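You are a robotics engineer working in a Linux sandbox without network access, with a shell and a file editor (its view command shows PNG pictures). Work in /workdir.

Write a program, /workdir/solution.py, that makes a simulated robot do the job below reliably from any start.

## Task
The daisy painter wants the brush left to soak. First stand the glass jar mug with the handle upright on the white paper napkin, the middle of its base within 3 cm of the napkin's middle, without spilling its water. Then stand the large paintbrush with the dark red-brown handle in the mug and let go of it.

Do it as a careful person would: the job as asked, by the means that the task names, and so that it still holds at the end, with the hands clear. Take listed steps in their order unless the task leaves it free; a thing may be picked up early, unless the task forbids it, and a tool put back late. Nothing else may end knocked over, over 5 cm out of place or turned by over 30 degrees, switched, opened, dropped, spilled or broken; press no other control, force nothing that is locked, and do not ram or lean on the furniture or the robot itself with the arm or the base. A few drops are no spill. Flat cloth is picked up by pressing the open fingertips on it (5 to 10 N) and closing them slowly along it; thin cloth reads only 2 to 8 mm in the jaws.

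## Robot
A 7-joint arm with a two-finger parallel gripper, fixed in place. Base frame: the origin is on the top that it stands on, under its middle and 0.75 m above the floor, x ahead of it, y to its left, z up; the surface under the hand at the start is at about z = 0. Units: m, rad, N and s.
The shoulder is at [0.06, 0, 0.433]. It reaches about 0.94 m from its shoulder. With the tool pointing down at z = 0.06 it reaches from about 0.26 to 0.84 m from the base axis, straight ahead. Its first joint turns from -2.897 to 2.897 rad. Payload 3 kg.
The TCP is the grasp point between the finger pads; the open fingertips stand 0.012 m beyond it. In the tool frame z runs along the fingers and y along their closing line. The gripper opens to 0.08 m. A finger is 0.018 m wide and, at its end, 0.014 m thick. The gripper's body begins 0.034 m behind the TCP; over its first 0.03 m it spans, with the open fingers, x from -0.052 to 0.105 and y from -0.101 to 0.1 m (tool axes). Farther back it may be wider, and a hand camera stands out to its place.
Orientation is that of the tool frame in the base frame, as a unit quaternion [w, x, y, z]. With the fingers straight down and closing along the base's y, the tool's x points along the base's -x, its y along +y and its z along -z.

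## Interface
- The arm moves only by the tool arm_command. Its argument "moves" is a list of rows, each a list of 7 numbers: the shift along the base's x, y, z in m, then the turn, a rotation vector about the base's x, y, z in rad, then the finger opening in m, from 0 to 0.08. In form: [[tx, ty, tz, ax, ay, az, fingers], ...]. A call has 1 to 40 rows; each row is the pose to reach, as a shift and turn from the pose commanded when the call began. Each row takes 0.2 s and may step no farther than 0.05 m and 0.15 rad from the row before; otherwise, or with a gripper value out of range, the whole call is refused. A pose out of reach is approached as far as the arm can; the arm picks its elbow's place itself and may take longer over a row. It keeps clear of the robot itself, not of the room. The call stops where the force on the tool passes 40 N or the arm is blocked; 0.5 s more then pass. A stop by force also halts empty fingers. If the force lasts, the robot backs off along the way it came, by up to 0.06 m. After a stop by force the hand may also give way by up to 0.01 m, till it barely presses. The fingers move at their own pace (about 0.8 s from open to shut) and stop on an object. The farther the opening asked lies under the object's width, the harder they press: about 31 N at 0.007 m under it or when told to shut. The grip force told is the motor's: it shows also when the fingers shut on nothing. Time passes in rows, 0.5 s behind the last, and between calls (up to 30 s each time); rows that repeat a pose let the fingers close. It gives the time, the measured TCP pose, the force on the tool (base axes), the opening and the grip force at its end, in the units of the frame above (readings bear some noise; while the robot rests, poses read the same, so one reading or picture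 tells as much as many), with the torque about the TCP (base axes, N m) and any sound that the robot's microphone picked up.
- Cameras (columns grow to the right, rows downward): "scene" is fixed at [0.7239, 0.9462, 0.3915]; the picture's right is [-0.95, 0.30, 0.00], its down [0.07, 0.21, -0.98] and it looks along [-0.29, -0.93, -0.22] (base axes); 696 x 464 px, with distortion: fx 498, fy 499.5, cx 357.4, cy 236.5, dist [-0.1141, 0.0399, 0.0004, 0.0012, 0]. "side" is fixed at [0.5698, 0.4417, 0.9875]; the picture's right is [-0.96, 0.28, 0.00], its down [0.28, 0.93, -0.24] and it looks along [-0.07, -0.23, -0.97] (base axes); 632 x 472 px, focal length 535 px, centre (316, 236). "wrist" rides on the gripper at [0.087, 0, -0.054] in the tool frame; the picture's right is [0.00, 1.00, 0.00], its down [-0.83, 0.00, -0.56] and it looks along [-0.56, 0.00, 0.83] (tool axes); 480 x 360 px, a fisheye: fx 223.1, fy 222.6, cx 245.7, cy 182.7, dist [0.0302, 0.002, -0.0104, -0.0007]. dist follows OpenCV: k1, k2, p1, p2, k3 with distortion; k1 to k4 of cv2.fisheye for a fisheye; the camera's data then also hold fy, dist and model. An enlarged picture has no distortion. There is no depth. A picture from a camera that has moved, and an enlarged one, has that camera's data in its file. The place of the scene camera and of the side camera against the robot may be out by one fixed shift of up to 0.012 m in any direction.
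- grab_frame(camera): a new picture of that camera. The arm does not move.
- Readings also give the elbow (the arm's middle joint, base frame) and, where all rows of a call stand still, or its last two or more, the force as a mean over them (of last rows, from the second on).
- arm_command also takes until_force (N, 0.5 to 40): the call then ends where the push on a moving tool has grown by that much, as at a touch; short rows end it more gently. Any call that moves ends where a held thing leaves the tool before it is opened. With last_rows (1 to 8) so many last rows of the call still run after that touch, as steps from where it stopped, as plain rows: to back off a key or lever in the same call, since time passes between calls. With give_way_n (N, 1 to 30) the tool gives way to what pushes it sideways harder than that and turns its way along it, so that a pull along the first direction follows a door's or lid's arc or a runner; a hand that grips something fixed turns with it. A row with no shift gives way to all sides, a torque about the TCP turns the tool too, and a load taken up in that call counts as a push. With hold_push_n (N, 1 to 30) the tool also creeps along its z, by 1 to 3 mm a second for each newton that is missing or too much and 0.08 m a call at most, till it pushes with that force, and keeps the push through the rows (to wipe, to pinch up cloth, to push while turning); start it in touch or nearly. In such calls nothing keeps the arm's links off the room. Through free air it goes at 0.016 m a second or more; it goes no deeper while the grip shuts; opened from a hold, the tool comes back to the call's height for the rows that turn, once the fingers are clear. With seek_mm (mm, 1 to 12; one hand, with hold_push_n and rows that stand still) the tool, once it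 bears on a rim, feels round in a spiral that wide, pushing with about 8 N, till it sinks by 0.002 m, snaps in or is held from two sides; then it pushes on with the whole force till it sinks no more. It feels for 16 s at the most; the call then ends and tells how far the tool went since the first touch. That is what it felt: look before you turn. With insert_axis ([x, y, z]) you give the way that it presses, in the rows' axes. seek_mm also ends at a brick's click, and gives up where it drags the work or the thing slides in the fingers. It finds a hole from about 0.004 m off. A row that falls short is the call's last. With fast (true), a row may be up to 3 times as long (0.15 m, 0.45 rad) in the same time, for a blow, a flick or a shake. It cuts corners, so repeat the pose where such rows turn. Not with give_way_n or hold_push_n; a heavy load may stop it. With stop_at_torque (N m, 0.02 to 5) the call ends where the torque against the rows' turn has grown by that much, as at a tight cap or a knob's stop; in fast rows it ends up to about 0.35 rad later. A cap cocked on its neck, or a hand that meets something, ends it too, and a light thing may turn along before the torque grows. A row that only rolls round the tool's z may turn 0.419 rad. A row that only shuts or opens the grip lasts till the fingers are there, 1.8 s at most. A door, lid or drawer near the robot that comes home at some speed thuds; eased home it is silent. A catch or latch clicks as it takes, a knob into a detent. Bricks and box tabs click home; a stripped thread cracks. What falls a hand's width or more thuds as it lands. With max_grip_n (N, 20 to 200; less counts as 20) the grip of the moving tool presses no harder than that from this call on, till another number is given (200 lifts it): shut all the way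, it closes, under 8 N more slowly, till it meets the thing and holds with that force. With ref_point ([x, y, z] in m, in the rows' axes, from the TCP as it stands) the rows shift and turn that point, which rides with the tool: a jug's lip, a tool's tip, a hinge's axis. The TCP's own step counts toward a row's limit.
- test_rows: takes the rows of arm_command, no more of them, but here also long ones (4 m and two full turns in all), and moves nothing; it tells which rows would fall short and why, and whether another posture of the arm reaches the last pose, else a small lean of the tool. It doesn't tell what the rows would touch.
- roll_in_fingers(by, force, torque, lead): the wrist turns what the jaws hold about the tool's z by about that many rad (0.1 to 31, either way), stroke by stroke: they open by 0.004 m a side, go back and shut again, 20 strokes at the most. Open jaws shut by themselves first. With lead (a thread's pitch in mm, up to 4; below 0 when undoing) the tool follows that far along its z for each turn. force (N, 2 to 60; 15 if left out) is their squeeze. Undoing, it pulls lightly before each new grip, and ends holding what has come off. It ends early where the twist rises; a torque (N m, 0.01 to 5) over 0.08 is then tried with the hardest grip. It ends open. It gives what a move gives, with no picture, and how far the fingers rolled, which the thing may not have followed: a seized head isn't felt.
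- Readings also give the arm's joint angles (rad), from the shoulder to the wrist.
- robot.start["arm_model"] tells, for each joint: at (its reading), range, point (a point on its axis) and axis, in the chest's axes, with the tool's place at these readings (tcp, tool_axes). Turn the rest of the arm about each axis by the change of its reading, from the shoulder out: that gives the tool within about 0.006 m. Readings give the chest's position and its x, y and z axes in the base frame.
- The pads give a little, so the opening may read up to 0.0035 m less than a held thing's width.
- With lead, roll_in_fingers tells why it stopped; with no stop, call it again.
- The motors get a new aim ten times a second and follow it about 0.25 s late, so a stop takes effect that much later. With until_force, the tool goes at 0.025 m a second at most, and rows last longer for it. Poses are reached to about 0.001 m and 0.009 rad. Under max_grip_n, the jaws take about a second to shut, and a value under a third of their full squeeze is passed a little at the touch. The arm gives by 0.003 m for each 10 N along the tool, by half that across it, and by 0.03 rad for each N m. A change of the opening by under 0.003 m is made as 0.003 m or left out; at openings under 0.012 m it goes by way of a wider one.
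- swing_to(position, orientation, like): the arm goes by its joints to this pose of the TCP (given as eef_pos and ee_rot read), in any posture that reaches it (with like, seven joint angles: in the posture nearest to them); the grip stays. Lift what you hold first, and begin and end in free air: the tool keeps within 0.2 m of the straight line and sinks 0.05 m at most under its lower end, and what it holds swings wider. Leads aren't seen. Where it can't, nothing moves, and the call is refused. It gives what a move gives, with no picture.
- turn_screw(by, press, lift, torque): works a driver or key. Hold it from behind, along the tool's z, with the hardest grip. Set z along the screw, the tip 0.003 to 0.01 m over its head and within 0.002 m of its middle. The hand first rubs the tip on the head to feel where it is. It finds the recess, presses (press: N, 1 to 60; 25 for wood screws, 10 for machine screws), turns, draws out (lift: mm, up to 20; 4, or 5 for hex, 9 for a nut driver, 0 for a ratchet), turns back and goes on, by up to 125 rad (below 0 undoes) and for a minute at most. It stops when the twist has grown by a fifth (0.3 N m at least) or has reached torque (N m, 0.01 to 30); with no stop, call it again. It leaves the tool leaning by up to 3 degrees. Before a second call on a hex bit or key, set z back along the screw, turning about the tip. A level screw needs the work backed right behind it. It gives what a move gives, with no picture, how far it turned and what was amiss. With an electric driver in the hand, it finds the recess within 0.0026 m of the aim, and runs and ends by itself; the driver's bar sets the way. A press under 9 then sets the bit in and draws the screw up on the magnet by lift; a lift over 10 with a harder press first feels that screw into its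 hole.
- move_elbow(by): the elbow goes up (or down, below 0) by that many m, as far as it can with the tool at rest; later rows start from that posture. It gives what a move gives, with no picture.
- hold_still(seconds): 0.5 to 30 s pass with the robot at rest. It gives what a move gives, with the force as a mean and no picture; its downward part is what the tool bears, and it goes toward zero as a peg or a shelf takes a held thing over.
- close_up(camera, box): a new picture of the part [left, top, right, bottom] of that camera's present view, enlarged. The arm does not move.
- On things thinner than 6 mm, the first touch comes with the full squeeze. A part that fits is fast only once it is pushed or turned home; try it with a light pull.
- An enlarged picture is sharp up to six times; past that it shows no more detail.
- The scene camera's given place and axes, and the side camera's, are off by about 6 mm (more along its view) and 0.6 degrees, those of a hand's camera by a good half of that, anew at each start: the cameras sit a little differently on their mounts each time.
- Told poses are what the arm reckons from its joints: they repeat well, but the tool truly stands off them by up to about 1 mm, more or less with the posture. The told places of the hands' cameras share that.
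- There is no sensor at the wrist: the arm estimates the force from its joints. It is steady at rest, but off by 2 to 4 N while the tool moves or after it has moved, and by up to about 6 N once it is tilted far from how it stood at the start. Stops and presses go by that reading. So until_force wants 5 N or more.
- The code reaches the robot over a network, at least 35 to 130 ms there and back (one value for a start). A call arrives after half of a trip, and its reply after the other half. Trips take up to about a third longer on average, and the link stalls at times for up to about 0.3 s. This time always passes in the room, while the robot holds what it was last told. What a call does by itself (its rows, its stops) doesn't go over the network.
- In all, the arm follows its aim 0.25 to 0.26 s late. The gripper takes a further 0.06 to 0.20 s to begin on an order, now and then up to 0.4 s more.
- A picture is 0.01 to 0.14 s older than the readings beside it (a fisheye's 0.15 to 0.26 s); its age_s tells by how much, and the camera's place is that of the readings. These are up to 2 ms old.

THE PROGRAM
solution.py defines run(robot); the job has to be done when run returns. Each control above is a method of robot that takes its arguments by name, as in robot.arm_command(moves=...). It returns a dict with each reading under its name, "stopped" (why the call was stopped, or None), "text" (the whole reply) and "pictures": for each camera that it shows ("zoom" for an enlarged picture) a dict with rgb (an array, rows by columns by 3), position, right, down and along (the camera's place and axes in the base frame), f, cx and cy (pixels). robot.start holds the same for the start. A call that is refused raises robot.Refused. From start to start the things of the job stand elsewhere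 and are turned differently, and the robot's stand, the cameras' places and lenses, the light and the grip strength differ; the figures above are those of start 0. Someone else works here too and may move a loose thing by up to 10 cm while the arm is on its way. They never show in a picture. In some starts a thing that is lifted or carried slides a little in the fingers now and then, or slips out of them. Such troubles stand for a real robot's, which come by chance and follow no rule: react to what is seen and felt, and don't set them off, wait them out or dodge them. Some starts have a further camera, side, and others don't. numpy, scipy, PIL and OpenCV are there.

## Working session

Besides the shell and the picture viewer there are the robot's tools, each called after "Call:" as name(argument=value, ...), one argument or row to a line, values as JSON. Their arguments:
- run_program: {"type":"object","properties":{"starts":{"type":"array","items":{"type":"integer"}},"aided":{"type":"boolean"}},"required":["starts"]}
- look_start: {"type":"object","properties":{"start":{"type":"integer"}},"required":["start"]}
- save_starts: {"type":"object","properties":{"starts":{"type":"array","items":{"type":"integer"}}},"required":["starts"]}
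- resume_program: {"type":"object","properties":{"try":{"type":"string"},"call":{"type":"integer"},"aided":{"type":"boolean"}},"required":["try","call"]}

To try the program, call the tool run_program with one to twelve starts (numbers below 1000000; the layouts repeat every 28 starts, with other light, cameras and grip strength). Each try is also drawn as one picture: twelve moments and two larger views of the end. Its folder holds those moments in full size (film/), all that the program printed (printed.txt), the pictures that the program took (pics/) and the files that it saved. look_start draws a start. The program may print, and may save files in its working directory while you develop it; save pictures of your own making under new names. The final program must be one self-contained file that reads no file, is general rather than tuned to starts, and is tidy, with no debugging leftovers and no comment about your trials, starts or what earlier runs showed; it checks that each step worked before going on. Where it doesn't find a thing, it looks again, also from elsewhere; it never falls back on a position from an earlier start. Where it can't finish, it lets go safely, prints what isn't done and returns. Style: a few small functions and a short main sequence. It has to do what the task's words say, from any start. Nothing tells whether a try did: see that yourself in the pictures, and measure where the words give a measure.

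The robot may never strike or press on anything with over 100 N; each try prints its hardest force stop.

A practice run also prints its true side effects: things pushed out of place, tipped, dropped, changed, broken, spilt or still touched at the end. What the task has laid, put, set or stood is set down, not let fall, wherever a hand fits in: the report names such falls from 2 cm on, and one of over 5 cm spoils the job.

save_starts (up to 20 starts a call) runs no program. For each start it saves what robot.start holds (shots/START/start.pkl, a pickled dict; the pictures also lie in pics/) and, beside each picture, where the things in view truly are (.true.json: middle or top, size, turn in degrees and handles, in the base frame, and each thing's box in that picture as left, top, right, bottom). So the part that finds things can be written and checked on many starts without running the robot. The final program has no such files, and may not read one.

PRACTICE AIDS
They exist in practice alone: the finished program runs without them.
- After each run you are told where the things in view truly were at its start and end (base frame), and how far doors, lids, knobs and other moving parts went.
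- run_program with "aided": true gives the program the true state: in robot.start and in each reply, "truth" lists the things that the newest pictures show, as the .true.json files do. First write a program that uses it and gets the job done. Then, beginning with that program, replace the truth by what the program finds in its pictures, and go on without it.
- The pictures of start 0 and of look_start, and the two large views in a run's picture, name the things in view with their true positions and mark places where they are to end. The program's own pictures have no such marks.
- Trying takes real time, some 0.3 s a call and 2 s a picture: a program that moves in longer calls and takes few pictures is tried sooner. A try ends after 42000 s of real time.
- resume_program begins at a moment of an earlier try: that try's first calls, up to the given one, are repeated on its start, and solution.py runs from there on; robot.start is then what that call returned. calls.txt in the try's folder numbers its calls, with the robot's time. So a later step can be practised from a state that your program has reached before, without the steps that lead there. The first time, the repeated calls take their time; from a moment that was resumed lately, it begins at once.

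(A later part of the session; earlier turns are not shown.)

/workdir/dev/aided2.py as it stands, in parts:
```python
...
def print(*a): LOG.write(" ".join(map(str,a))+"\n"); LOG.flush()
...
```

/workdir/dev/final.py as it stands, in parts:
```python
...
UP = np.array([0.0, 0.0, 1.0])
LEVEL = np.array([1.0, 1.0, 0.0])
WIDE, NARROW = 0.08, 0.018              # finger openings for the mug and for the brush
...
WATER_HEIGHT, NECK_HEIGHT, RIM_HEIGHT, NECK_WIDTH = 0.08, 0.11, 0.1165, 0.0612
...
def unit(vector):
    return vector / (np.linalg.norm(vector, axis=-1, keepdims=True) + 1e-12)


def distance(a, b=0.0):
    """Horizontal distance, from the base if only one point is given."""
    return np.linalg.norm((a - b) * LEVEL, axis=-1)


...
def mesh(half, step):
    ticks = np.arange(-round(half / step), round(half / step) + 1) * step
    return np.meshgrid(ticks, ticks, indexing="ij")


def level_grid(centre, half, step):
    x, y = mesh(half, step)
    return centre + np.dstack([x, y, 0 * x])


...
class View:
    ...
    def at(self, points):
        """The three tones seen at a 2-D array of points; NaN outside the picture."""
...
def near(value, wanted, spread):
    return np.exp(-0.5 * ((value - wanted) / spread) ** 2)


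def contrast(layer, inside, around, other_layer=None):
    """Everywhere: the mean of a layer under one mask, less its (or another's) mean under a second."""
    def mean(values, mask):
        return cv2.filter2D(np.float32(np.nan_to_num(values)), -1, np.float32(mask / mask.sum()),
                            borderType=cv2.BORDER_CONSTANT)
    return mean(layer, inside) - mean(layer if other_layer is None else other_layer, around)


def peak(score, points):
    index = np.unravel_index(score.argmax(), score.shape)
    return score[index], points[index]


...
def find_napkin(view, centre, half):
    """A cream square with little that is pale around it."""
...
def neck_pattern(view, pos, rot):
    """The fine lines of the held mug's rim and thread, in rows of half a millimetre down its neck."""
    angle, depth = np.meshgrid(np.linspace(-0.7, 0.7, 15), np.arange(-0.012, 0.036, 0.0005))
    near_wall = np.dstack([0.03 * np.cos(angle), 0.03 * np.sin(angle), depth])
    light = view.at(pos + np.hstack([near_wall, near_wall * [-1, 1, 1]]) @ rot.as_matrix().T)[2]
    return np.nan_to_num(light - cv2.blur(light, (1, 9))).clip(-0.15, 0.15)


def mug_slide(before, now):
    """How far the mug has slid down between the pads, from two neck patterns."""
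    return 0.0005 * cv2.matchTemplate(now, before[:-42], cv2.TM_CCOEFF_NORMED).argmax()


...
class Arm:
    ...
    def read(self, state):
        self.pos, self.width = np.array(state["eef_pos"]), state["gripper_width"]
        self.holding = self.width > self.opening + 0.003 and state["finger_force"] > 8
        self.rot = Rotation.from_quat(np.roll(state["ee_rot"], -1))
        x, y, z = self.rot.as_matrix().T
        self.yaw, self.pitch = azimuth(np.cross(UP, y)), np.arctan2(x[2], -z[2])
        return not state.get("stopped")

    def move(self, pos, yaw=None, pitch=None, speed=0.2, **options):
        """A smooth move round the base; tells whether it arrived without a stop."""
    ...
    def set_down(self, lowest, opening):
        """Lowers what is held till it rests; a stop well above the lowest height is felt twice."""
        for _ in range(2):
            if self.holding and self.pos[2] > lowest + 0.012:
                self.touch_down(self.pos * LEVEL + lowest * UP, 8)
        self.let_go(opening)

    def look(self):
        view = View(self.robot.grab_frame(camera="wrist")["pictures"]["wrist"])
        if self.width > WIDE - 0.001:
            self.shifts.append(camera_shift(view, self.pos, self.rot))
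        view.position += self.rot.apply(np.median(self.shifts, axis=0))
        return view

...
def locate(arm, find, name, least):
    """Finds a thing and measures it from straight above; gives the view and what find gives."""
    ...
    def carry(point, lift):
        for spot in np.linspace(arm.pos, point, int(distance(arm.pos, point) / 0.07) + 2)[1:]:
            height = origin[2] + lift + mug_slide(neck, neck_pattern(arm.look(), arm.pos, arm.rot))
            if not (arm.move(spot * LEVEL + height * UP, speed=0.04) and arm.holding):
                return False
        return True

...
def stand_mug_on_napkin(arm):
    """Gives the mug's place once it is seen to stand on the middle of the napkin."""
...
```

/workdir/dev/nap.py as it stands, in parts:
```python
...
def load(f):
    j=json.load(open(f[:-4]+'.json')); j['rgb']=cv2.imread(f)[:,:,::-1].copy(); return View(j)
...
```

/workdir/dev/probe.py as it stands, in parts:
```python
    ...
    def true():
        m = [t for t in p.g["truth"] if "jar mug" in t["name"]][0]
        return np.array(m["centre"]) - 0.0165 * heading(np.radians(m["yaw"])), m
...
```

```bash
cd /workdir && cat -n dev/final.py | sed -n 320,620p
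```

```text
   320	    def move(self, pos, yaw=None, pitch=None, speed=0.2, **options):
   321	        """A smooth move round the base; tells whether it arrived without a stop."""
   322	        def polar(point, yaw, pitch):
   323	            return np.array([distance(point), azimuth(point), point[2], wrist_turn(point, yaw), pitch])
   324	        start = polar(self.pos, self.yaw, self.pitch)
   325	        change = polar(pos, self.yaw if yaw is None else yaw, self.pitch if pitch is None else pitch) - start
   326	        length = np.linalg.norm(change[:3] * [1, max(start[0], distance(pos)), 1])
   327	        turn = np.hypot(change[1] + change[3], change[4])
   328	        count = int(max(length / (0.2 * speed), turn / (0.45 * speed))) + 2
   329	        share = np.arange(1, count + 1) / count
   330	        share -= (0.2 if speed >= 0.2 else 0.5) * np.sin(2 * np.pi * share) / (2 * np.pi)
   331	        path = [(r * heading(a) + z * UP, tool_rotation(a + turn + 1.25 * np.pi, pitch))
   332	                for r, a, z, turn, pitch in start + share[:, None] * change]
   333	        for first in range(0, count, 39):
   334	            rows = [[*(point - self.pos), *(rot * self.rot.inv()).as_rotvec(), self.opening]
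   335	                    for point, rot in path[first:first + 39]]
   336	            if not self.read(self.robot.arm_command(moves=np.array(rows + rows[-1:]).tolist(), **options)):
   337	                return False
   338	        return np.linalg.norm(self.pos - pos) < 0.006
   339	
   340	    def travel(self, pos, yaw, pitch):
   341	        """Up, across and down; tells whether it arrived."""
   342	        height = max(self.pos[2], pos[2], SAFE_HEIGHT)
   343	        legs = [(outside(self.pos, z), self.yaw, self.pitch) for z in (max(self.pos[2], 0.1), height)]
   344	        legs += [(outside(pos, z), yaw, pitch) for z in (height, max(pos[2], 0.1))] + [(pos, yaw, pitch)]
   345	        for point, yaw, pitch in legs:
   346	            turn = abs(wrap(yaw - self.yaw)) + abs(pitch - self.pitch)
   347	            if (np.linalg.norm(point - self.pos) > 0.003 or turn > 0.03) and not self.move(point, yaw, pitch):
   348	                return False
   349	        return True
   350	
   351	    def touch_down(self, pos, force):
   352	        return self.move(pos, speed=0.015, until_force=force)
   353	
   354	    def grip(self, opening):
   355	        self.opening = opening
   356	        for _ in range(2):  # a knock halts the fingers
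   357	            if self.read(self.robot.arm_command(moves=[[0, 0, 0, 0, 0, 0, opening]] * 2)):
   358	                break
   359	        return self.width
   360	
   361	    def grip_gently(self, width):
   362	        """Steps onto a rigid thing and holds just under its width, since snapping fingers jolt it."""
   363	        openings = np.linspace(WIDE, width - 0.005, 8)[1:].tolist()
   364	        self.robot.arm_command(moves=[[0, 0, 0, 0, 0, 0, opening] for opening in openings])
   365	        return self.grip(openings[-1])
   366	
   367	    def let_go(self, opening):
   368	        """Opens and rises. Empty fingers only ease off, since what slipped out may stand against them."""
   369	        self.grip(opening if self.holding else min(self.width + 0.004, WIDE))
   370	        self.move(self.pos + 0.04 * UP)
   371	
   372	    def set_down(self, lowest, opening):
   373	        """Lowers what is held till it rests; a stop well above the lowest height is felt twice."""
   374	        for _ in range(2):
   375	            if self.holding and self.pos[2] > lowest + 0.012:
   376	                self.touch_down(self.pos * LEVEL + lowest * UP, 8)
   377	        self.let_go(opening)
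   378	
   379	    def look(self):
   380	        view = View(self.robot.grab_frame(camera="wrist")["pictures"]["wrist"])
   381	        if self.width > WIDE - 0.001:
   382	            self.shifts.append(camera_shift(view, self.pos, self.rot))
   383	        view.position += self.rot.apply(np.median(self.shifts, axis=0))
   384	        return view
   385	
   386	    def look_down(self, point, height):
   387	        """A view from straight above the point, the fingers open."""
   388	        self.opening, yaw, pitch = WIDE, azimuth(point) - np.pi / 2, 0.4
   389	        self.travel(outside(point, height) - tool_rotation(yaw, pitch).apply(self.camera), yaw, pitch)
   390	        return self.look()
   391	
   392	
   393	# Searching
   394	
   395	def guesses(arm, find, least):
   396	    """Where the thing was last seen, then the best place of each sweep round the base."""
   397	    if find in arm.last_seen:
   398	        yield arm.last_seen[find]
   399	    for reach, height, angles in SWEEPS:
   400	        score, place = 0, None
   401	        for angle in sorted(angles, key=lambda angle: abs(angle - azimuth(arm.pos))):
   402	            view = arm.look_down(reach * heading(angle), height)
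   403	            score, place = best([(score, place), find(view, view.position, 0.42)[:2]])
   404	            if score > SURE:
   405	                break
   406	        if score > least and distance(place) < 0.86:
   407	            yield place
   408	
   409	
   410	def locate(arm, find, name, least):
   411	    """Finds a thing and measures it from straight above; gives the view and what find gives."""
   412	    for place in guesses(arm, find, least):
   413	        for _ in range(3):
   414	            view = arm.look_down(place, CLOSE_VIEW)
   415	            score, *found = find(view, view.position, 0.26)
   416	            if score < least:
   417	                break
   418	            place = found[0]
   419	            if distance(outside(place, 0), view.position) < 0.04:
   420	                arm.last_seen[find] = place
   421	                return (view, *found)
   422	    raise Unfinished(f"the {name} was not found")
   423	
   424	
   425	# The mug
   426	
   427	def grasp_mug(arm, mug, side):
   428	    """Takes the mug by its neck from above, the fingers closing along side."""
   429	    yaw = min(azimuth(side) + np.array([-0.5, 0.5]) * np.pi, key=lambda yaw: abs(wrist_turn(mug, yaw)))
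   430	    if not (arm.travel(mug + (NECK_HEIGHT + 0.045) * UP, yaw, 0.0) and mug_still_at(arm.look(), mug)):
   431	        return False
   432	    for foot in (0.0, 0.013):  # it may stand on something flat
   433	        arm.touch_down(mug + (foot + NECK_HEIGHT) * UP, 8)
   434	        if arm.pos[2] < foot + NECK_HEIGHT + 0.004 and abs(arm.grip_gently(NECK_WIDTH) - NECK_WIDTH) < 0.004:
   435	            return True
   436	        arm.grip(WIDE)
   437	    return False
   438	
   439	
   440	def carry_mug(arm, napkin, side):
   441	    """Carries the mug slowly and just clear of the flat things, so that a slip does not spill it."""
   442	    origin, neck = arm.pos, neck_pattern(arm.look(), arm.pos, arm.rot)
   443	
   444	    def carry(point, lift):
   445	        for spot in np.linspace(arm.pos, point, int(distance(arm.pos, point) / 0.07) + 2)[1:]:
   446	            height = origin[2] + lift + mug_slide(neck, neck_pattern(arm.look(), arm.pos, arm.rot))
   447	            if not (arm.move(spot * LEVEL + height * UP, speed=0.04) and arm.holding):
   448	                return False
   449	        return True
   450	
   451	    if carry(origin, 0.022) and carry(napkin + 0.125 * side, 0.022):
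   452	        score, napkin = find_napkin(arm.look(), napkin, 0.2)
   453	        if score > SURE:
   454	            arm.last_seen[find_napkin] = napkin
   455	        carry(napkin if score > SURE else origin, 0.026)
   456	    arm.set_down(NECK_HEIGHT - 0.008, WIDE)
   457	    arm.last_seen[find_mug] = arm.pos * LEVEL
   458	
   459	
   460	def stand_mug_on_napkin(arm):
   461	    """Gives the mug's place once it is seen to stand on the middle of the napkin."""
   462	    for _ in range(TRIES):
   463	        mug, napkin = arm.last_seen.get(find_mug), arm.last_seen.get(find_napkin)
   464	        if mug is None or distance(mug, napkin) > 0.1:
   465	            _, napkin = locate(arm, find_napkin, "napkin", 0.55)
   466	        view, mug = locate(arm, find_mug, "mug", 0.45)
   467	        if distance(mug, napkin) < 0.02 and stands_on_paper(view, mug):
   468	            return mug
   469	        side = unit(mug - napkin if distance(mug, napkin) > 0.1 else -napkin)
   470	        if grasp_mug(arm, mug, side):
   471	            carry_mug(arm, napkin, side)
   472	    raise Unfinished("the mug does not stand on the napkin")
   473	
   474	
   475	# The brush
   476	
   477	def hover(arm, end, way, along):
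   478	    """Brings the fingers over the handle and measures that spot again from close by."""
   479	    spot = end + along * way
   480	    inward = np.clip(8 * (0.325 - distance(spot)), 0, 0.4) * (way @ unit(spot))
   481	    arm.opening = NARROW
   482	    if arm.travel(spot * LEVEL + 0.042 * UP, azimuth(-way), inward):
   483	        score, end, way = fit_handle(arm.look(), end, way, 0.09)
   484	        if score > 0.4:
   485	            return (end + along * way) * LEVEL
   486	    return None
   487	
   488	
   489	def straddle(arm, spot):
   490	    """Lowers the fingers till they are just over the desk, or touch something."""
   491	    arm.move(spot + 0.034 * UP, speed=0.05)
   492	    arm.touch_down(spot + (0.0128 + 0.007 * abs(arm.pitch)) * UP, 7)
   493	
   494	
   495	def slide_brush(arm, end, way, along, pull):
   496	    """Pinches the handle that far from its end, feeling for the gap beside it, and slides the brush."""
   497	    spot, offset = hover(arm, end, way, along), 0.005
   498	    for _ in range(0 if spot is None else 4):
   499	        straddle(arm, spot + offset * unit(pull))
   500	        if arm.pos[2] < 0.0175:
   501	            if 0.003 < arm.grip(0.0) < 0.012:
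   502	                arm.move(arm.pos + pull + 0.0005 * UP, speed=0.05)
   503	            break
   504	        landed_on_neighbour = arm.pos[2] > 0.023
   505	        offset += 0.0013 if landed_on_neighbour else -0.001
   506	    arm.let_go(NARROW)
   507	
   508	
   509	def grasp_brush(arm, mug):
   510	    """Takes the brush by its handle, first sliding it clear of the base or of what it lies against."""
   511	    for _ in range(3):
   512	        view, middle, line = locate(arm, find_handle, "brush", 0.6)
   513	        end, way = brush_pose(view, middle, line)
   514	        spot, across = end + GRIP_AT * way, np.cross(UP, way)
   515	        if distance(spot, mug) < 0.16:
   516	            raise Unfinished("the brush lies too close to the mug to be picked up")
   517	        free = [side for side in (across, -across) if bare_desk(view, spot, way, side)]
   518	        if distance(spot) < 0.295:
   519	            outward = np.sign(way @ spot)
   520	            slide_brush(arm, end, way, GRIP_AT + 0.045 * outward, 0.06 * outward * way)
   521	        elif len(free) == 1:
   522	            slide_brush(arm, end, way, PINCH_AT, 0.022 * free[0])
   523	        else:
   524	            break
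   525	    spot = hover(arm, end, way, GRIP_AT)
   526	    if spot is not None:
   527	        straddle(arm, spot)
   528	        if 0.005 < arm.grip(0.0) < 0.012:
   529	            return True
   530	    arm.let_go(NARROW)
   531	    return False
   532	
   533	
   534	def carry_brush(arm, mug):
   535	    """Brings the brush above the mug; tells whether it came along and the mug is still there."""
   536	    yaw = azimuth(mug) - np.pi / 4
   537	    beside = mug + 0.07 * heading(yaw - np.pi / 2)
   538	    return (arm.move(arm.pos + 0.05 * UP, speed=0.05)
   539	            and arm.travel(beside + SAFE_HEIGHT * UP, yaw, arm.pitch)
   540	            and arm.move(beside + 0.36 * UP, pitch=0.6)
   541	            and arm.holding and mug_still_at(arm.look(), mug))
   542	
   543	
   544	def insert_brush(arm, mug, grip_pitch):
   545	    """Lowers the bristles to the mug's bottom, leans the handle towards the rim and lets go.
   546	    A brush that has slid in the fingers is kept, since its tip might miss the mug."""
   547	    yaw, reach = arm.yaw, BRUSH_LENGTH - GRIP_AT
   548	
   549	    def tip_to(height, nearer, slope, **options):
   550	        tip = [-reach * np.cos(swing), 0, GRIP_DEPTH + reach * np.sin(swing)]
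   551	        pos = mug + height * UP - nearer * heading(yaw) - tool_rotation(yaw, slope - swing).apply(tip)
   552	        return arm.move(pos, yaw, slope - swing, **options)
   553	
   554	    for _ in range(2):
   555	        seen = arm.look(), arm.pos, arm.rot
   556	        swing = brush_swing(*seen)
   557	        if abs(swing) > 0.45 or brush_has_slid(*seen, grip_pitch) or not tip_to(0.15, 0.003, 1.4):
   558	            return
   559	    tip_to(0.09, 0.003, 1.4, speed=0.08, until_force=8)
   560	    tip_to(0.016, 0.018, 1.4, speed=0.08, until_force=8)
   561	    if arm.holding and arm.pos[2] < reach + 0.04:
   562	        tip_to(0.016, 0.02, 1.25, speed=0.08, until_force=8)
   563	        arm.grip(0.05)
   564	        arm.move(arm.pos - arm.rot.apply([0, 0, 0.08]) + 0.03 * UP)
   565	    else:
   566	        tip_to(0.16, 0.003, 1.4, speed=0.08)
   567	
   568	
   569	def stand_brush_in_mug(arm, mug):
   570	    """Returns once the brush is seen to stand in the mug."""
   571	    for _ in range(TRIES):
   572	        if grasp_brush(arm, mug):
   573	            origin, yaw, pitch = arm.pos, arm.yaw, arm.pitch
   574	            if carry_brush(arm, mug):
   575	                insert_brush(arm, mug, pitch)
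   576	            if arm.holding:
   577	                arm.travel(origin + 0.05 * UP, yaw, pitch)
   578	                arm.set_down(origin[2], NARROW)
   579	            elif any(handle_in_mug(arm.look_down(share * mug, 0.42), mug) for share in (0.8, 0.9)):
   580	                return
   581	        if not mug_still_at(arm.look_down(mug, CLOSE_VIEW), mug):
   582	            mug = stand_mug_on_napkin(arm)
   583	    raise Unfinished("every try with the brush failed")
   584	
   585	
   586	def run(robot):
   587	    arm, missing = Arm(robot), "the mug is not on the napkin and the brush is not in it"
   588	    try:
   589	        mug = stand_mug_on_napkin(arm)
   590	        missing = "the brush is not in the mug"
   591	        stand_brush_in_mug(arm, mug)
   592	    except (Unfinished, robot.Refused) as reason:
   593	        print(f"Not done: {missing} ({reason}).")
   594	        arm.set_down(0.013, WIDE)
   595	        arm.move(outside(arm.pos, max(arm.pos[2], SAFE_HEIGHT)))
```

View /workdir/start0/pics/000_side.png

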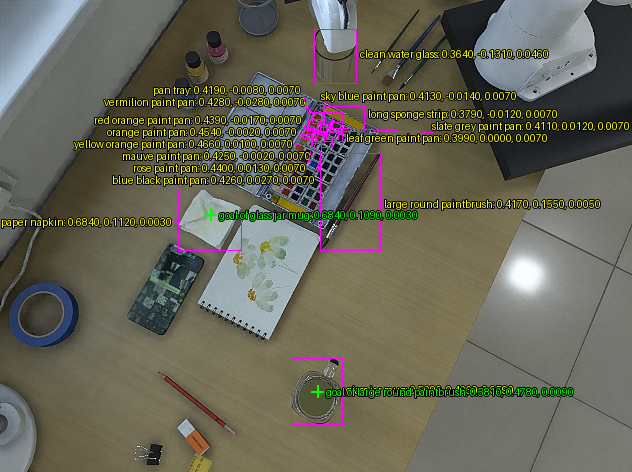

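```bash
cd /workdir && ls; ls tries 2>/dev/null | tail -30; cat dev/shim.py; cat dev/sum.py; cat dev/slides.py
```

```text
dev
pics
runs
shots
solution.py
start0


import pickle as _pickle, sys as _sys
_run = run
def _fmt(v):
    if isinstance(v, (tuple, list)): return "(" + ", ".join(_fmt(x) for x in v) + ")"
    if isinstance(v, np.ndarray) and v.size < 9: return str(np.round(v, 4).tolist())
    if isinstance(v, (float, np.floating)): return f"{v:.3f}"
    if isinstance(v, (View, Arm)): return "."
    return getattr(v, "__name__", str(v))
def run(robot):
    out = open("trace.txt", "w"); log = []; last = [robot.start]
    def say(*a): out.write(" ".join(map(str, a)) + "\n"); out.flush()
    class Proxy:
        start = robot.start; Refused = robot.Refused
        def arm_command(self, **k):
            s = last[0] = robot.arm_command(**k)
            say(f"  {s['time_s']:.1f} mv n{len(k['moves'])}", s["eef_pos"], "F", s["contact_force"], "w", s["gripper_width"], "ff", s["finger_force"], s["stopped"] or "", s.get("heard") or "")
            return s
        def grab_frame(self, **k):
            s = robot.grab_frame(**k); p = last[0]; f = _sys._getframe(2)
            tag = f.f_code.co_name if f.f_code.co_name != "look_down" else f.f_back.f_code.co_name.replace("<genexpr>", "verify")
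            log.append(dict(tag=tag, cam=s["pictures"]["wrist"], truth=s.get("truth"), pos=np.array(p["eef_pos"]), rot=Rotation.from_quat(np.roll(p["ee_rot"], -1)).as_matrix(), width=p["gripper_width"]))
            say("look", len(log) - 1, tag, *[f"{t['name'][-5:]}{t['centre']}{t.get('yaw', '')}" for t in s.get("truth") or [] if t["name"] in ("glass jar mug", "paper napkin", "large round paintbrush")])
            return s
    G = globals()
    def spy(name):
        f = G[name]
        def g(*a, **k):
            r = f(*a, **k); say(" ", name, "->", _fmt(r)); return r
        g.__name__ = name; G[name] = g
    for n in "find_napkin find_mug find_handle mug_still_at mug_slide brush_swing brush_has_slid carry_brush stands_on_paper fit_handle brush_pose bare_desk handle_in_mug grasp_mug hover grasp_brush insert_brush stand_brush_in_mug stand_mug_on_napkin".split():
        if n in G and not getattr(G[n], "_spied", 0): spy(n); G[n]._spied = 1
    try: _run(Proxy())
    finally: _pickle.dump(log, open("log.pkl", "wb"))
import sys,re,glob
for d in sorted(glob.glob(f'runs/{sys.argv[1]}_*')):
    t=open(d+'/trace.txt').read().splitlines()
    ev=[]
    for l in t:
        m=re.match(r'\s+(grasp_mug|grasp_brush|carry_brush|stands_on_paper|handle_in_mug|brush_swing|mug_slide|mug_still_at) -> (.*)',l)
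        if m:
            k,v=m.groups()
            if k=='mug_slide':
                if float(v)>0.002: ev.append('slide'+v)
            elif k=='mug_still_at':
                if v=='False': ev.append('MOVED')
            else: ev.append({'grasp_mug':'gm','grasp_brush':'gb','carry_brush':'cb','stands_on_paper':'paper','handle_in_mug':'in','brush_swing':'sw'}[k]+':'+v[:5].replace('True','T').replace('False','F'))
        if 'hover -> None' in l: ev.append('hoverNone')
        m=re.match(r'\s+([\d.]+) mv n\d+ (\[.*?\]) F \[.*?\] w \S+ ff \S+ (\S.*)',l)
        if m and m.group(3).strip(): ev.append(f'<{m.group(1)} {m.group(2)} {m.group(3)[:50]}>')
    print(d[5:],repr(open(d+'/printed.txt').read()),' '.join(ev))
import sys,pickle,numpy as np,glob
sys.path.insert(0,'dev')
from final import *
for f in sorted(glob.glob('runs/041_*/slides.pkl')):
    L=pickle.load(open(f,'rb')); out=[]
    for tag,cam,p,pos,rot,sl,w in L:
        v=View(cam); v.position=p; rot=Rotation.from_matrix(rot); pat=neck_pattern(v,pos,rot)
        if tag=='ref': ref=pat; continue
        m=cv2.matchTemplate(pat,ref[:-42],cv2.TM_CCOEFF_NORMED)
        out.append(f'{sl*1000:.0f}>{mug_slide(ref,pat)*1000:.1f}({m.max():.2f},w{w*1e4:.0f})')
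    print(f,*out)
```

```bash
cd /workdir && ls runs | tail -40; grep -h "mug_slide" runs/*/trace.txt | awk '{print $3}' | sort | uniq -c; for f in $(grep -l "mug_slide -> 0.0\(0[6-9]\|[12]\)" runs/*/trace.txt); do echo $f; grep "mug_slide" $f | awk '{printf "%s ", $3}'; echo; done
```

```text
026_start97
027_start96
028_start71
028_start86
028_start97
029_start86
030_start71
031_start97
032_start112
032_start113
032_start114
032_start115
032_start116
032_start117
032_start118
032_start119
032_start120
032_start121
032_start122
032_start123
033_start112
034_start112
035_start112
036_start113
037_start112
038_start112
038_start113
038_start71
038_start86
039_start112
039_start113
039_start71
039_start86
040_start112
040_start113
040_start71
040_start86
041_start116
041_start119
041_start120
    166 0.000
     19 0.001
      1 0.002
      2 0.009
runs/016_start61/trace.txt
0.000 0.001 0.002 0.009 0.009 
```

```bash
cd /workdir && cat dev/cycle_mug.py; for d in runs/03[3-9]_* runs/04*_*; do echo "== $d"; head -c 700 $d/printed.txt; done 2>/dev/null | head -150
```

```text
import pickle
LIFT, SPEED, CYCLES, ACROSS, OPEN = 0.022, 0.04, 30, False, 0.056
def run(robot):
    class P:
        start = robot.start
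        def arm_command(self, **k):
            self.r = robot.arm_command(**k)
            if "passed its limit" in (self.r["stopped"] or ""): stops.append(stage[0])
            return self.r
        def grab_frame(self, **k): self.g = robot.grab_frame(**k); return self.g
    p = P(); stops = []; stage = ["a"]; arm = Arm(p); ev = []
    def true():
        m = [t for t in p.g["truth"] if "jar mug" in t["name"]][0]
        return np.array(m["centre"]) - 0.0165 * heading(np.radians(m["yaw"])), m
    _, napkin = locate(arm, find_napkin, "napkin", 0.55); _, home = locate(arm, find_mug, "mug", 0.45)
    side = unit(home - napkin); c, m = true()
    for i in range(CYCLES):
        mug = c * LEVEL; yaw0 = m["yaw"]; arm.opening = WIDE; stage[0] = "g"
        yaw = min(azimuth(side) + np.array([-0.5, 0.5]) * np.pi + ACROSS * np.pi / 2, key=lambda yaw: abs(wrist_turn(home, yaw)))
        if i == 0: arm.travel(mug + 0.155 * UP, yaw, 0.0)
        if distance(arm.pos, mug) > 0.003 or arm.width < 0.07: arm.move(mug + 0.155 * UP, yaw, 0.0); arm.grip(WIDE)
        arm.move(mug + NECK_HEIGHT * UP, speed=0.08); p.arm_command(moves=[[0] * 6 + [float(o)] for o in np.linspace(WIDE, OPEN, 8)[1:]]); arm.grip(OPEN); ff = p.r['finger_force']
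        for leg in range(3):
            p0 = arm.pos; stage[0] = f"c{leg}"
            goal = mug if leg == 0 else home - 0.045 * side * (distance(arm.pos, home) < 0.022)
            ok = arm.move(goal + (0.11 + LIFT) * UP, speed=0.04 if leg == 0 else SPEED)
            if leg < 2 and ok and abs(p.r["gripper_width"] - w0 if leg else 0) < 0.0002 and leg: continue
            w0 = arm.width; arm.look(); c, m = true(); sl = arm.pos[2] - 0.11 - m["foot_top_z"][0]
            if not ok or sl > 0.004:
                ev.append(f"{leg}{'s' if arm.holding else 'L'}{sl*1000:.0f}/t{m['tilt']}/y{m['yaw'] - yaw0:.0f}"); break
        stage[0] = "d"
        if arm.holding: arm.move(arm.pos - (m["foot_top_z"][0] + 0.0005) * UP, speed=0.02)
        arm.let_go(WIDE); arm.look(); c, m = true()
    print(ff, *ev, "stops", stops)
== runs/033_start112
0 leg1 LOST 0.021 moved 0.042 off [-0.029 -0.001] tilt 0 w 0.0 
2 leg1 LOST 0.022 moved 0.047 off [-0.026 -0.001] tilt 0 w 0.0 
7 leg2 LOST 0.022 moved 0.052 off [-0.026 -0.001] tilt 0 w 0.0024 
== runs/034_start112
[0.5816 0.4794 0.1314] 0.061 [0.569, 0.466, 0.08] -135.0 0 [0.021, 0.139]
.132]; ee_rot: [0.002, -0.135, 0.991, 0.0]; contact_force: [0.1, 2.4, -4.3]; wrist_torque: [-0.12, -0.06, 0.06]; gripper_width: 0.061; finger_force: 36.1; joint angles: [0.543, 0.831, 0.129, 1.639, -0.155, 0.677, 0.482]; elbow: [0.3009, 0.1581, 0.586]; joints allow a turn about the tool's z of: [2.094, -4.538]; chest position: [-0.0001, 0.0, 0.4329]; chest axes: [[1.0, 0.0, -0.0001], [0.0, 1.0, -0.0001], [0.0001, 0.0001, 1.0]]
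[0.5987 0.4173 0.132 ] 0.061 [0.586, 0.404, 0.081] -135.0 0 [0.022, 0.14]
[0.5987 0.4173 0.132 ] 0.061 [0.586, 0.404, 0.081] -135.0 0 [0.022, 0.14]
[0.5987 0.4173 0.132 ] 0.061 [0.586, 0.404, 0.0== runs/035_start112
time_s: 40.4; eef_pos: [0.5996, 0.417, 0.1328]; ee_rot: [0.002, -0.135, 0.991, 0.0]; contact_force: [0.3, 2.4, -4.4]; wrist_torque: [-0.11, -0.04, 0.09]; gripper_width: 0.061; finger_force: 36.1; joint angles: [0.541, 0.831, 0.131, 1.637, -0.154, 0.681, 0.48]; ... 0.061; finger_force: 36.1; joint angles: [0.541, 0.831, 0.131, 1.637, -0.154, 0.681, 0.48]; elbow: [0.302, 0.1579, 0.586]; joints allow a turn about the tool's z of: [2.094, -4.538]; chest position: [-0.0001, 0.0, 0.4329]; chest axes: [[1.0, 0.0, -0.0001], [0.0, 1.0, -0.0001], [0.0001, 0.0001, 1.0]]
[0.587, 0.404, 0.081] -135.0 0 [0.022, 0.141]
[0.587, 0.404, 0.081] -135.0 0 [0.022, 0.141]
[0.587, 0.404, 0.081] -135.0 0 [0.022, 0.1== runs/036_start113
time_s: 48.5; eef_pos: [0.4773, 0.3088, 0.136]; ee_rot: [0.003, -0.238, 0.971, -0.002]; contact_force: [2.6, 0.3, -1.1]; wrist_torque: [-0.2, 0.29, 0.0]; gripper_width: 0.0662; finger_force: 0.0; joint angles: [0.599, 0.483, 0.031, 2.304, -0.059, 0.349, 0.202] ... ition: [-0.0001, -0.0002, 0.4332]; chest axes: [[1.0, 0.0, -0.0001], [0.0, 1.0, -0.0001], [0.0001, 0.0001, 1.0]]; stops so far: 1, the hardest at 40 N; stopped in row 10: the force on the tool passed its limit at 40 N (the readings are from after the stop); the commanded pose is now the measured one
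[0.458, 0.315, 0.059] -129.0 0 [0.0, 0.118]
[0.458, 0.315, 0.059] -128.0 0 [0.0, 0.118]
[0.458, 0.315, 0.059] -128.0 0 [0.0, 0.118]
[0== runs/037_start112
3 leg1 LOST 0.029 moved 0.059 off [-0.018  0.001] tilt 0 w 0.0003 yaw 0 z 0.1388  the held thing left the tool; the commande
7 leg1 LOST 0.030 moved 0.058 off [-0.025 -0.012] tilt 0 w 0.0 yaw -6 z 0.1398  the held thing left the tool; the commande
11 leg1 LOST 0.029 moved 0.050 off [-0.025 -0.002] tilt 0 w 0.0227 yaw -2 z 0.1389  the held thing left the tool; the commande
17 leg0 LOST 0.029 moved 0.001 off [-0.    -0.002] tilt 0 w 0.0235 yaw -1 z 0.1386  the held thing left the tool; the commande
19 leg0 LOST 0.029 moved 0.001 off [-0.001 -0.002] tilt 0 w 0.0221 yaw 0 z 0.1388  the held thing left the tool; the commande
25 leg0 slid 0.002 moved 0.002 off [-0.  0.] tilt 0 w 0.0605 yaw 0 z 0.1== runs/038_start112
0s9/t0/y1 2s10/t0/y2 0s9/t0/y1 1s14/t5/y0 2s12/t0/y0 2s11/t0/y0 stops []
== runs/038_start113
1s13/t7/y-1 1s13/t4/y0 3s13/t1/y1 1s14/t5/y0 3s10/t0/y0 stops []
== runs/038_start71
3s10/t1/y0 0s10/t0/y0 0s10/t0/y0 1s14/t6/y-1 3s12/t3/y1 1s14/t6/y-3 3s11/t1/y0 0s10/t0/y0 stops []
== runs/038_start86
3s11/t1/y1 0s10/t0/y0 1s13/t6/y1 1s12/t6/y0 1s12/t4/y1 0s9/t0/y0 stops ['d', 'g']
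== runs/039_start112
1L22/t0/y1 0L21/t0/y-1 0L22/t0/y-4 1L24/t0/y8 0L21/t0/y0 0L22/t0/y-1 0L21/t0/y0 0L21/t0/y-1 stops ['c1']
== runs/039_start113
1L22/t0/y6 1L22/t0/y0 1L27/t0/y-2 0s18/t0/y1 0s18/t5/y-20 0s21/t1/y-1 stops ['c1']
== runs/039_start71
1L22/t0/y-2 0L22/t0/y0 0L22/t0/y0 1L22/t0/y0 1s15/t2/y14 0s16/t2/y0 stops []
== runs/039_start86
0s17/t1/y0 0s16/t3/y-9 0L22/t0/y0 stops ['d', 'd', 'd']
== runs/040_start112
21.6 1L23/t0/y1 0L21/t0/y1 0L21/t0/y1 0L21/t0/y0 0L23/t0/y19 stops []
== runs/040_start113
20.1 0L22/t0/y-1 0L22/t0/y-1 0L22/t0/y0 0L22/t0/y1 stops []
== runs/040_start71
26.9 1L22/t0/y0 1L22/t0/y0 1L22/t0/y0 1L23/t0/y0 1L22/t0/y0 1L22/t0/y0 0s16/t0/y0 0L21/t1/y-2 0L21/t0/y0 stops ['d', 'c0']
== runs/040_start86
15.9 0L22/t0/y0 0L22/t0/y0 1L21/t0/y-1 1L21/t0/y-1 0s19/t0/y0 1L24/t0/y-9 stops ['d', 'd', 'd', 'd', 'd', 'c1']
== runs/041_start116
== runs/041_start119
no hold 0.013
== runs/041_start120
lost 0
```

```bash
cd /workdir && python3 - <<'E'
p='dev/final.py'; s=open(p).read()
old=s[s.index("    def carry(point, lift):"):s.index("    arm.set_down(NECK_HEIGHT - 0.008, WIDE)")]
new='''    def carry(point, lift):
        for spot in np.linspace(arm.pos, point, int(distance(arm.pos, point) / 0.07) + 2)[1:]:
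            slide = mug_slide(neck, neck_pattern(arm.look(), arm.pos, arm.rot))
            if slide > 0.012:  # held by the rim alone, it needs a new grip
                return False
            if not (arm.move(spot * LEVEL + (origin[2] + lift + slide) * UP, speed=0.04) and arm.holding):
                return False
        return True

    if carry(origin, 0.022) and carry(napkin + 0.125 * side, 0.022):
        score, seen = find_napkin(arm.look(), napkin, 0.2)
        if score > 0.5 or score > 0.3 and distance(seen, napkin) < 0.015:  # the mug hides part of it
            arm.last_seen[find_napkin] = seen
            carry(seen, 0.026)
        else:
            carry(origin, 0.026)
'''
s=s.replace(old,new); open(p,'w').write(s)
E
cat dev/nap.py; grep -h -A1 "look .* carry_mug" runs/*/trace.txt | grep find_napkin | awk '{print $3}' | sort | uniq -c | head -60
```

```text
import sys,json,cv2,numpy as np,glob
sys.path.insert(0,'dev')
from final import *
def load(f):
    j=json.load(open(f[:-4]+'.json')); j['rgb']=cv2.imread(f)[:,:,::-1].copy(); return View(j)
if __name__=='__main__':
  for k in (62,104,143,181,219,256):
    v=load(f'runs/032_start112/pics/{k:03d}_wrist.png'); print(k,find_napkin(v,np.array([0.685,0.11,0]),0.2))
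      1 (0.733,
      1 (0.735,
      1 (0.741,
      1 (0.751,
      1 (0.752,
      2 (0.755,
      1 (0.785,
      1 (0.790,
      1 (0.800,
      1 (0.817,
      1 (0.819,
      3 (0.820,
      1 (0.823,
      1 (0.825,
      1 (0.826,
      1 (0.829,
      1 (0.831,
      1 (0.833,
      1 (0.835,
      1 (0.836,
      1 (0.839,
      1 (0.843,
      1 (0.847,
      1 (0.848,
      3 (0.849,
      2 (0.858,
      1 (0.859,
      1 (0.863,
      1 (0.864,
      1 (0.884,
      1 (0.888,
```

```bash
cd /workdir && cat > dev/nap2.py <<'E'
import sys,json,glob,numpy as np
sys.path.insert(0,'dev')
import final
from final import *
from nap import load
# second-best napkin score in the pictures taken while the mug is held beside the napkin
def scores(view, centre, half):
    points = level_grid(centre * LEVEL + 0.004 * UP, half, 0.003)
    red, yellow, light = view.at(points)
    cream = near(red, -0.15, 0.05) * near(yellow, -0.23, 0.08) * (light > 0.15)
    pale = (yellow < -0.12) & (light > 0.1)
    x, y = mesh(0.08, 0.003)
    squares = [np.maximum(abs(x * c + y * s), abs(y * c - x * s)) for c, s, _ in map(heading, np.arange(8) * np.pi / 16)]
    return np.max([contrast(cream, q < 0.042, abs(q - 0.0515) < 0.0045, pale) for q in squares],axis=0), points
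for d in sorted(glob.glob('runs/032_*')+glob.glob('runs/023_*')+glob.glob('runs/018_*')):
    out=[]
    for f in sorted(glob.glob(d+'/pics/*_wrist.json')):
        j=json.load(open(f)); p=np.array(j['position'])
        if not (0.175<p[2]<0.2): continue
        v=load(f[:-5]+'.png'); s,pts=scores(v,p,0.3)
        a,pl=peak(s,pts)
        if a<0.3: continue
        b,pl2=peak(s*(distance(pts,pl)>0.05),pts)
        out.append(f'{a:.2f}/{b:.2f}')
    print(d[5:],*out[:14])
E
python3 dev/nap2.py
```

```text
018_start70 0.31/0.10 0.40/0.36 0.33/0.30 0.49/0.21 0.72/0.24 0.78/0.31 0.80/0.33 0.80/0.32 0.56/0.37
018_start71 0.36/0.21 0.81/0.23 0.87/0.23 0.89/0.30 0.88/0.30 0.63/0.38
018_start72 0.45/0.11 0.32/0.21 0.74/0.28 0.82/0.26 0.82/0.29 0.83/0.32 0.68/0.33
018_start73 0.87/0.15 0.84/0.20 0.86/0.16 0.86/0.16 0.57/0.25
018_start74 0.67/0.17 0.73/0.22 0.78/0.23 0.77/0.22 0.54/0.37
018_start75 0.74/0.23 0.79/0.24 0.81/0.26 0.81/0.25 0.68/0.34
018_start76 0.37/0.32 0.36/0.35 0.44/0.23 0.76/0.33 0.79/0.35 0.81/0.34 0.82/0.34 0.65/0.35
018_start77 0.61/0.31 0.83/0.36 0.81/0.30 0.76/0.46 0.76/0.47 0.50/0.28
018_start78 0.70/0.31 0.83/0.37 0.81/0.32 0.82/0.37 0.81/0.38 0.48/0.26
018_start79 0.38/0.06 0.43/0.16 0.37/0.30 0.40/0.22 0.79/0.31 0.81/0.31 0.85/0.30 0.85/0.30 0.67/0.37
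023_start100 0.43/0.08 0.31/0.20 0.68/0.17 0.75/0.28 0.80/0.27 0.81/0.27 0.52/0.33
023_start102 0.74/0.35 0.81/0.38 0.85/0.24 0.85/0.24 0.69/0.32
023_start82 0.33/0.27 0.71/0.28 0.83/0.33 0.82/0.25 0.82/0.39 0.82/0.38 0.60/0.41
023_start85 0.33/0.19 0.74/0.20 0.85/0.28 0.82/0.22 0.77/0.33 0.78/0.33 0.40/0.25
023_start86 0.71/0.17 0.84/0.13 0.81/0.15 0.82/0.15 0.82/0.15 0.60/0.21
023_start88 0.65/0.07 0.78/0.13 0.82/0.23 0.82/0.23 0.58/0.31
023_start89 0.45/0.32 0.37/0.26 0.63/0.26 0.80/0.29 0.82/0.28 0.80/0.39 0.80/0.37 0.59/0.34
023_start92 0.32/0.32 0.41/0.38 0.83/0.25 0.71/0.33 0.73/0.34 0.72/0.35 0.52/0.32
023_start93 0.34/0.33 0.50/0.14 0.84/0.12 0.87/0.21 0.88/0.33 0.88/0.32 0.63/0.31
023_start95 0.71/0.13 0.86/0.22 0.87/0.22 0.87/0.24 0.59/0.25
023_start96 0.80/0.12 0.83/0.14 0.82/0.18 0.83/0.18 0.58/0.15
023_start97 0.35/0.25 0.33/0.27 0.77/0.32 0.82/0.35 0.84/0.27 0.84/0.27 0.68/0.36
032_start112 0.59/0.15 0.89/0.17 0.83/0.24 0.62/0.43 0.61/0.43 0.85/0.24 0.89/0.21 0.61/0.17 0.57/0.17 0.89/0.19 0.85/0.27 0.63/0.43 0.63/0.42 0.85/0.25
032_start113 0.31/0.17 0.61/0.17 0.84/0.23 0.80/0.23 0.83/0.31 0.82/0.31 0.46/0.21
032_start114 0.57/0.10 0.81/0.14 0.70/0.15 0.80/0.14 0.80/0.14 0.60/0.23
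032_start115 0.41/0.29 0.86/0.31 0.84/0.30 0.87/0.43 0.87/0.42 0.52/0.30
032_start116 0.57/0.06 0.75/0.11 0.81/0.24 0.81/0.25 0.58/0.25
032_start117 0.46/0.36 0.36/0.31 0.50/0.27 0.81/0.34 0.81/0.32 0.81/0.40 0.81/0.40 0.59/0.35
032_start118 0.74/0.11 0.72/0.14 0.69/0.21 0.68/0.19 0.43/0.24
032_start119 0.36/0.17 0.31/0.30 0.74/0.33 0.80/0.44 0.82/0.24 0.83/0.24 0.70/0.35
032_start120 0.38/0.26 0.85/0.20 0.83/0.27 0.84/0.23 0.84/0.26 0.48/0.20
032_start121 0.51/0.07 0.70/0.09 0.68/0.08 0.70/0.21 0.70/0.21 0.57/0.22
032_start122 0.37/0.07 0.75/0.29 0.79/0.30 0.84/0.24 0.85/0.24 0.70/0.36
032_start123 0.86/0.14 0.83/0.17 0.84/0.22 0.85/0.25 0.51/0.26
```

```bash
cd /workdir && sed -i 's/if score > 0.5 or score > 0.3 and distance(seen, napkin) < 0.015:  # the mug hides part of it/if score > (0.3 if distance(seen, napkin) < 0.015 else 0.55):  # the mug hides part of it/' dev/final.py && sed -n 440,466p dev/final.py && python3 - <<'E'
import json,glob
f=sorted(glob.glob('/workdir/shots/0/**/*side.true.json',recursive=True))[0]
for t in json.load(open(f)) if isinstance(json.load(open(f)),list) else json.load(open(f))['things']:
    if 'pan' not in t['name']: print({k:v for k,v in t.items() if k!='box'})
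E
```

```text
def carry_mug(arm, napkin, side):
    """Carries the mug slowly and just clear of the flat things, so that a slip does not spill it."""
    origin, neck = arm.pos, neck_pattern(arm.look(), arm.pos, arm.rot)

    def carry(point, lift):
        for spot in np.linspace(arm.pos, point, int(distance(arm.pos, point) / 0.07) + 2)[1:]:
            slide = mug_slide(neck, neck_pattern(arm.look(), arm.pos, arm.rot))
            if slide > 0.012:  # held by the rim alone, it needs a new grip
                return False
            if not (arm.move(spot * LEVEL + (origin[2] + lift + slide) * UP, speed=0.04) and arm.holding):
                return False
        return True

    if carry(origin, 0.022) and carry(napkin + 0.125 * side, 0.022):
        score, seen = find_napkin(arm.look(), napkin, 0.2)
        if score > (0.3 if distance(seen, napkin) < 0.015 else 0.55):  # the mug hides part of it
            arm.last_seen[find_napkin] = seen
            carry(seen, 0.026)
        else:
            carry(origin, 0.026)
    arm.set_down(NECK_HEIGHT - 0.008, WIDE)
    arm.last_seen[find_mug] = arm.pos * LEVEL


def stand_mug_on_napkin(arm):
    """Gives the mug's place once it is seen to stand on the middle of the napkin."""
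    for _ in range(TRIES):
{'name': 'glass jar mug', 'centre': [0.569, 0.466, 0.059], 'size': [0.109, 0.076, 0.118], 'yaw': -135.0, 'tilt': 0, 'foot_top_z': [0.0, 0.118]}
{'name': 'paper napkin', 'centre': [0.684, 0.112, 0.003], 'corners': [[0.684, 0.048, 0.001], [0.745, 0.11, 0.007], [0.68, 0.175, 0.0], [0.622, 0.106, 0.0]], 'top_z': 0.015, 'own_corners': [[0.68, 0.175, 0.0], [0.68, 0.175, 0.001], [0.679, 0.17, 0.015], [0.685, 0.17, 0.012]], 'lies_open': 0.24}
{'name': 'large round paintbrush', 'centre': [0.417, 0.155, 0.005], 'size': [0.225, 0.011, 0.011], 'yaw': 43.0, 'tilt': 1, 'foot_top_z': [-0.002, 0.012]}
{'name': 'clean water glass', 'centre': [0.364, -0.131, 0.046], 'size': [0.08, 0.078, 0.092], 'yaw': -135.0, 'tilt': 0, 'foot_top_z': [0.0, 0.092]}
{'name': 'long sponge strip', 'centre': [0.379, -0.012, 0.007], 'corners': [[0.403, -0.047, 0.007], [0.413, -0.036, 0.007], [0.355, 0.022, 0.007], [0.344, 0.012, 0.007]], 'top_z': 0.012}
```

```bash
cd /workdir && cat > dev/edge.py <<'E'

def run(robot):
    class P:
        start = robot.start
        def arm_command(self, **k):
            self.r = robot.arm_command(**k)
            if "passed its limit" in (self.r["stopped"] or ""): print("  STOP", self.r["eef_pos"], self.r["stopped"][:70])
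            return self.r
        def grab_frame(self, **k): self.g = robot.grab_frame(**k); return self.g
    p = P(); arm = Arm(p)
    def true():
        m = [t for t in p.g["truth"] if "jar mug" in t["name"]][0]
        return f"{m['centre']} t{m['tilt']} z{m['foot_top_z'][0]}"
    G = globals(); real = G["grasp_mug"]; count = []
    def gm(*a):
        r = real(*a); count.append(int(r)); return r
    G["grasp_mug"] = gm
    _, napkin = locate(arm, find_napkin, "napkin", 0.55); _, home = locate(arm, find_mug, "mug", 0.45)
    side = unit(home - napkin); mug = home
    for d in (0.275, 0.26, 0.245, 0.23, 0.10, 0.085, 0.07):
        if not real(arm, mug, side): print("no grasp"); break
        arm.move(arm.pos + 0.022 * UP, speed=0.04)
        arm.move(napkin + d * side + arm.pos[2] * UP, speed=0.04)
        arm.set_down(NECK_HEIGHT - 0.008, WIDE); arm.last_seen[find_mug] = arm.pos * LEVEL
        arm.look(); a = true(); count.clear()
        try: mug = stand_mug_on_napkin(arm)
        except Unfinished as e: print(d, a, count, e); break
        print(d, a, count, "->", true())
E
cat dev/final.py dev/edge.py > solution.py
```

```text
(no output)
```

Call:
run_program(
  starts=[0,2],
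  aided=true,
)

```text
start 0: the program ran to its end; ended at 358 s after 207 calls; force stops 0; side effects: rinse jar tipped; spilled 248 ml or g; something was spilt; glass jar mug was let fall 3 cm into its place; picture: runs/042_start0/film.png
truly, at the start (base frame, m): glass jar mug middle [0.569, 0.466, 0.059], turned -135.0 degrees; paper napkin middle [0.684, 0.112, 0.003], its own corners [[0.68, 0.175, 0.0], [0.68, 0.175, 0.001], [0.679, 0.17, 0.015], [0.685, 0.17, 0.012]], 24% lying open; large round paintbrush middle [0.417, 0.155, 0.005], turned 43.0 degrees; clean water glass middle [0.364, -0.131, 0.046], turned -135.0 degrees; vermilion paint pan middle [0.428, -0.028, 0.007], turned -135.0 degrees; red orange paint pan middle [0.439, -0.017, 0.007], turned -136.0 degrees; sky blue paint pan middle [0.413, -0.014, 0.007], turned -135.0 degrees; mauve paint pan middle [0.425, -0.002, 0.007], turned -135.0 degrees; orange paint pan middle [0.454, -0.002, 0.007], turned -135.0 degrees; leaf green paint pan middle [0.399, 0.0, 0.007], turned -135.0 degrees; rose paint pan middle [0.44, 0.013, 0.007], turned -135.0 degrees; slate grey paint pan middle [0.411, 0.012, 0.007], turned -135.0 degrees; pan tray middle [0.419, -0.008, 0.007], turned -135.0 degrees; yellow orange paint pan middle [0.466, 0.01, 0.007], turned -135.0 degrees; blue black paint pan middle [0.426, 0.027, 0.007], turned -135.0 degrees; long sponge strip middle [0.379, -0.012, 0.007]
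truly, at the end (base frame, m): glass jar mug middle [0.536, 0.378, 0.037], turned -126.0 degrees; paper napkin middle [0.683, 0.107, 0.007], its own corners [[0.685, 0.169, 0.016], [0.686, 0.167, 0.016], [0.682, 0.165, 0.019], [0.686, 0.163, 0.017]], 23% lying open; large round paintbrush middle [0.417, 0.155, 0.005], turned 43.0 degrees; daisy painting middle [0.62, 0.237, 0.011], its own corners [[0.638, 0.361, 0.011], [0.496, 0.212, 0.011], [0.602, 0.112, 0.011], [0.743, 0.261, 0.011]], 100% lying open; sketchbook middle [0.618, 0.235, 0.007], turned -134.0 degrees; red ochre paint pan middle [0.49, 0.145, 0.007], turned -45.0 degrees; long sponge strip middle [0.523, 0.141, 0.007]; emerald paint pan middle [0.501, 0.133, 0.007], turned -45.0 degrees; burnt sienna paint pan middle [0.475, 0.13, 0.007], turned -46.0 degrees; pan tray middle [0.481, 0.124, 0.007], turned -45.0 degrees; viridian paint pan middle [0.487, 0.119, 0.007], turned -45.0 degrees; deep violet paint pan middle [0.517, 0.118, 0.007], turned -134.0 degrees; raw sienna paint pan middle [0.461, 0.116, 0.007], turned -46.0 degrees; violet paint pan middle [0.505, 0.107, 0.007], turned -135.0 degrees; short sponge piece middle [0.554, 0.111, 0.007]; pencil middle [0.785, 0.431, 0.004], turned -53.0 degrees
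0.275 [0.593, 0.367, 0.064] t12 z-0.002 [1, 0, 1] -> [0.672, 0.115, 0.062] t3 z0.001
0.26 [0.59, 0.352, 0.064] t15 z-0.003 [1, 1] -> [0.67, 0.092, 0.062] t2 z0.002
0.245 [0.536, 0.378, 0.037] t89 z-0.004 [] the mug was not found

start 2: the program ran to its end; ended at 580 s after 364 calls; force stops 3, the hardest at 40 N; side effects: none; picture: runs/042_start2/film.png
truly, at the start (base frame, m): glass jar mug middle [0.397, 0.067, 0.059], turned 0.0 degrees; paper napkin middle [0.437, 0.405, 0.003], its own corners [[0.395, 0.357, 0.0], [0.396, 0.357, 0.001], [0.4, 0.36, 0.015], [0.395, 0.365, 0.012]], 24% lying open; large round paintbrush middle [0.596, 0.186, 0.005], turned 178.0 degrees
truly, at the end (base frame, m): glass jar mug middle [0.443, 0.314, 0.07], turned 8.0 degrees; paper napkin middle [0.441, 0.399, 0.008], its own corners [[0.399, 0.353, 0.003], [0.399, 0.356, 0.01], [0.403, 0.356, 0.024], [0.4, 0.362, 0.022]], 23% lying open; large round paintbrush middle [0.596, 0.186, 0.005], turned 178.0 degrees; daisy painting middle [0.395, 0.27, 0.011], its own corners [[0.294, 0.194, 0.011], [0.5, 0.201, 0.011], [0.495, 0.346, 0.011], [0.29, 0.339, 0.011]], 100% lying open; sketchbook middle [0.397, 0.27, 0.007], turned 2.0 degrees; short sponge piece middle [0.53, 0.313, 0.007]; long sponge strip middle [0.53, 0.27, 0.007]; white paint pan middle [0.551, 0.323, 0.007], turned 0.0 degrees; scarlet paint pan middle [0.551, 0.302, 0.007], turned 0.0 degrees; deep violet paint pan middle [0.551, 0.282, 0.007], turned 1.0 degrees; pan tray middle [0.559, 0.302, 0.007], turned 0.0 degrees; emerald paint pan middle [0.551, 0.26, 0.007], turned 90.0 degrees; flesh tint paint pan middle [0.567, 0.323, 0.007], turned 1.0 degrees; bright red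 paint pan middle [0.567, 0.302, 0.007], turned 0.0 degrees; red ochre paint pan middle [0.551, 0.244, 0.007], turned 90.0 degrees; violet paint pan middle [0.567, 0.282, 0.007], turned 0.0 degrees
0.275 [0.41, 0.137, 0.059] t0 z0.0 [1] -> [0.456, 0.406, 0.063] t1 z0.003
0.26 [0.412, 0.152, 0.059] t0 z0.0 [1] -> [0.457, 0.409, 0.063] t1 z0.002
0.245 [0.415, 0.156, 0.059] t0 z0.0 [1] -> [0.46, 0.404, 0.062] t1 z0.002
0.23 [0.417, 0.17, 0.064] t15 z-0.002 [1, 1] -> [0.457, 0.406, 0.062] t1 z0.003
  STOP [0.4246, 0.3125, 0.1222] stopped in row 6: the force on the tool passed its limit at 40 N (the 
  STOP [0.4269, 0.3128, 0.1143] stopped in row 3: the force on the tool passed its limit at 40 N (the 
  STOP [0.4278, 0.3134, 0.122] stopped in row 2: the force on the tool passed its limit at 40 N (the 
0.1 [0.439, 0.309, 0.07] t0 z0.011 [0, 1, 1, 0, 0, 1, 0, 0, 0, 0, 0, 0] the mug does not stand on the napkin
```

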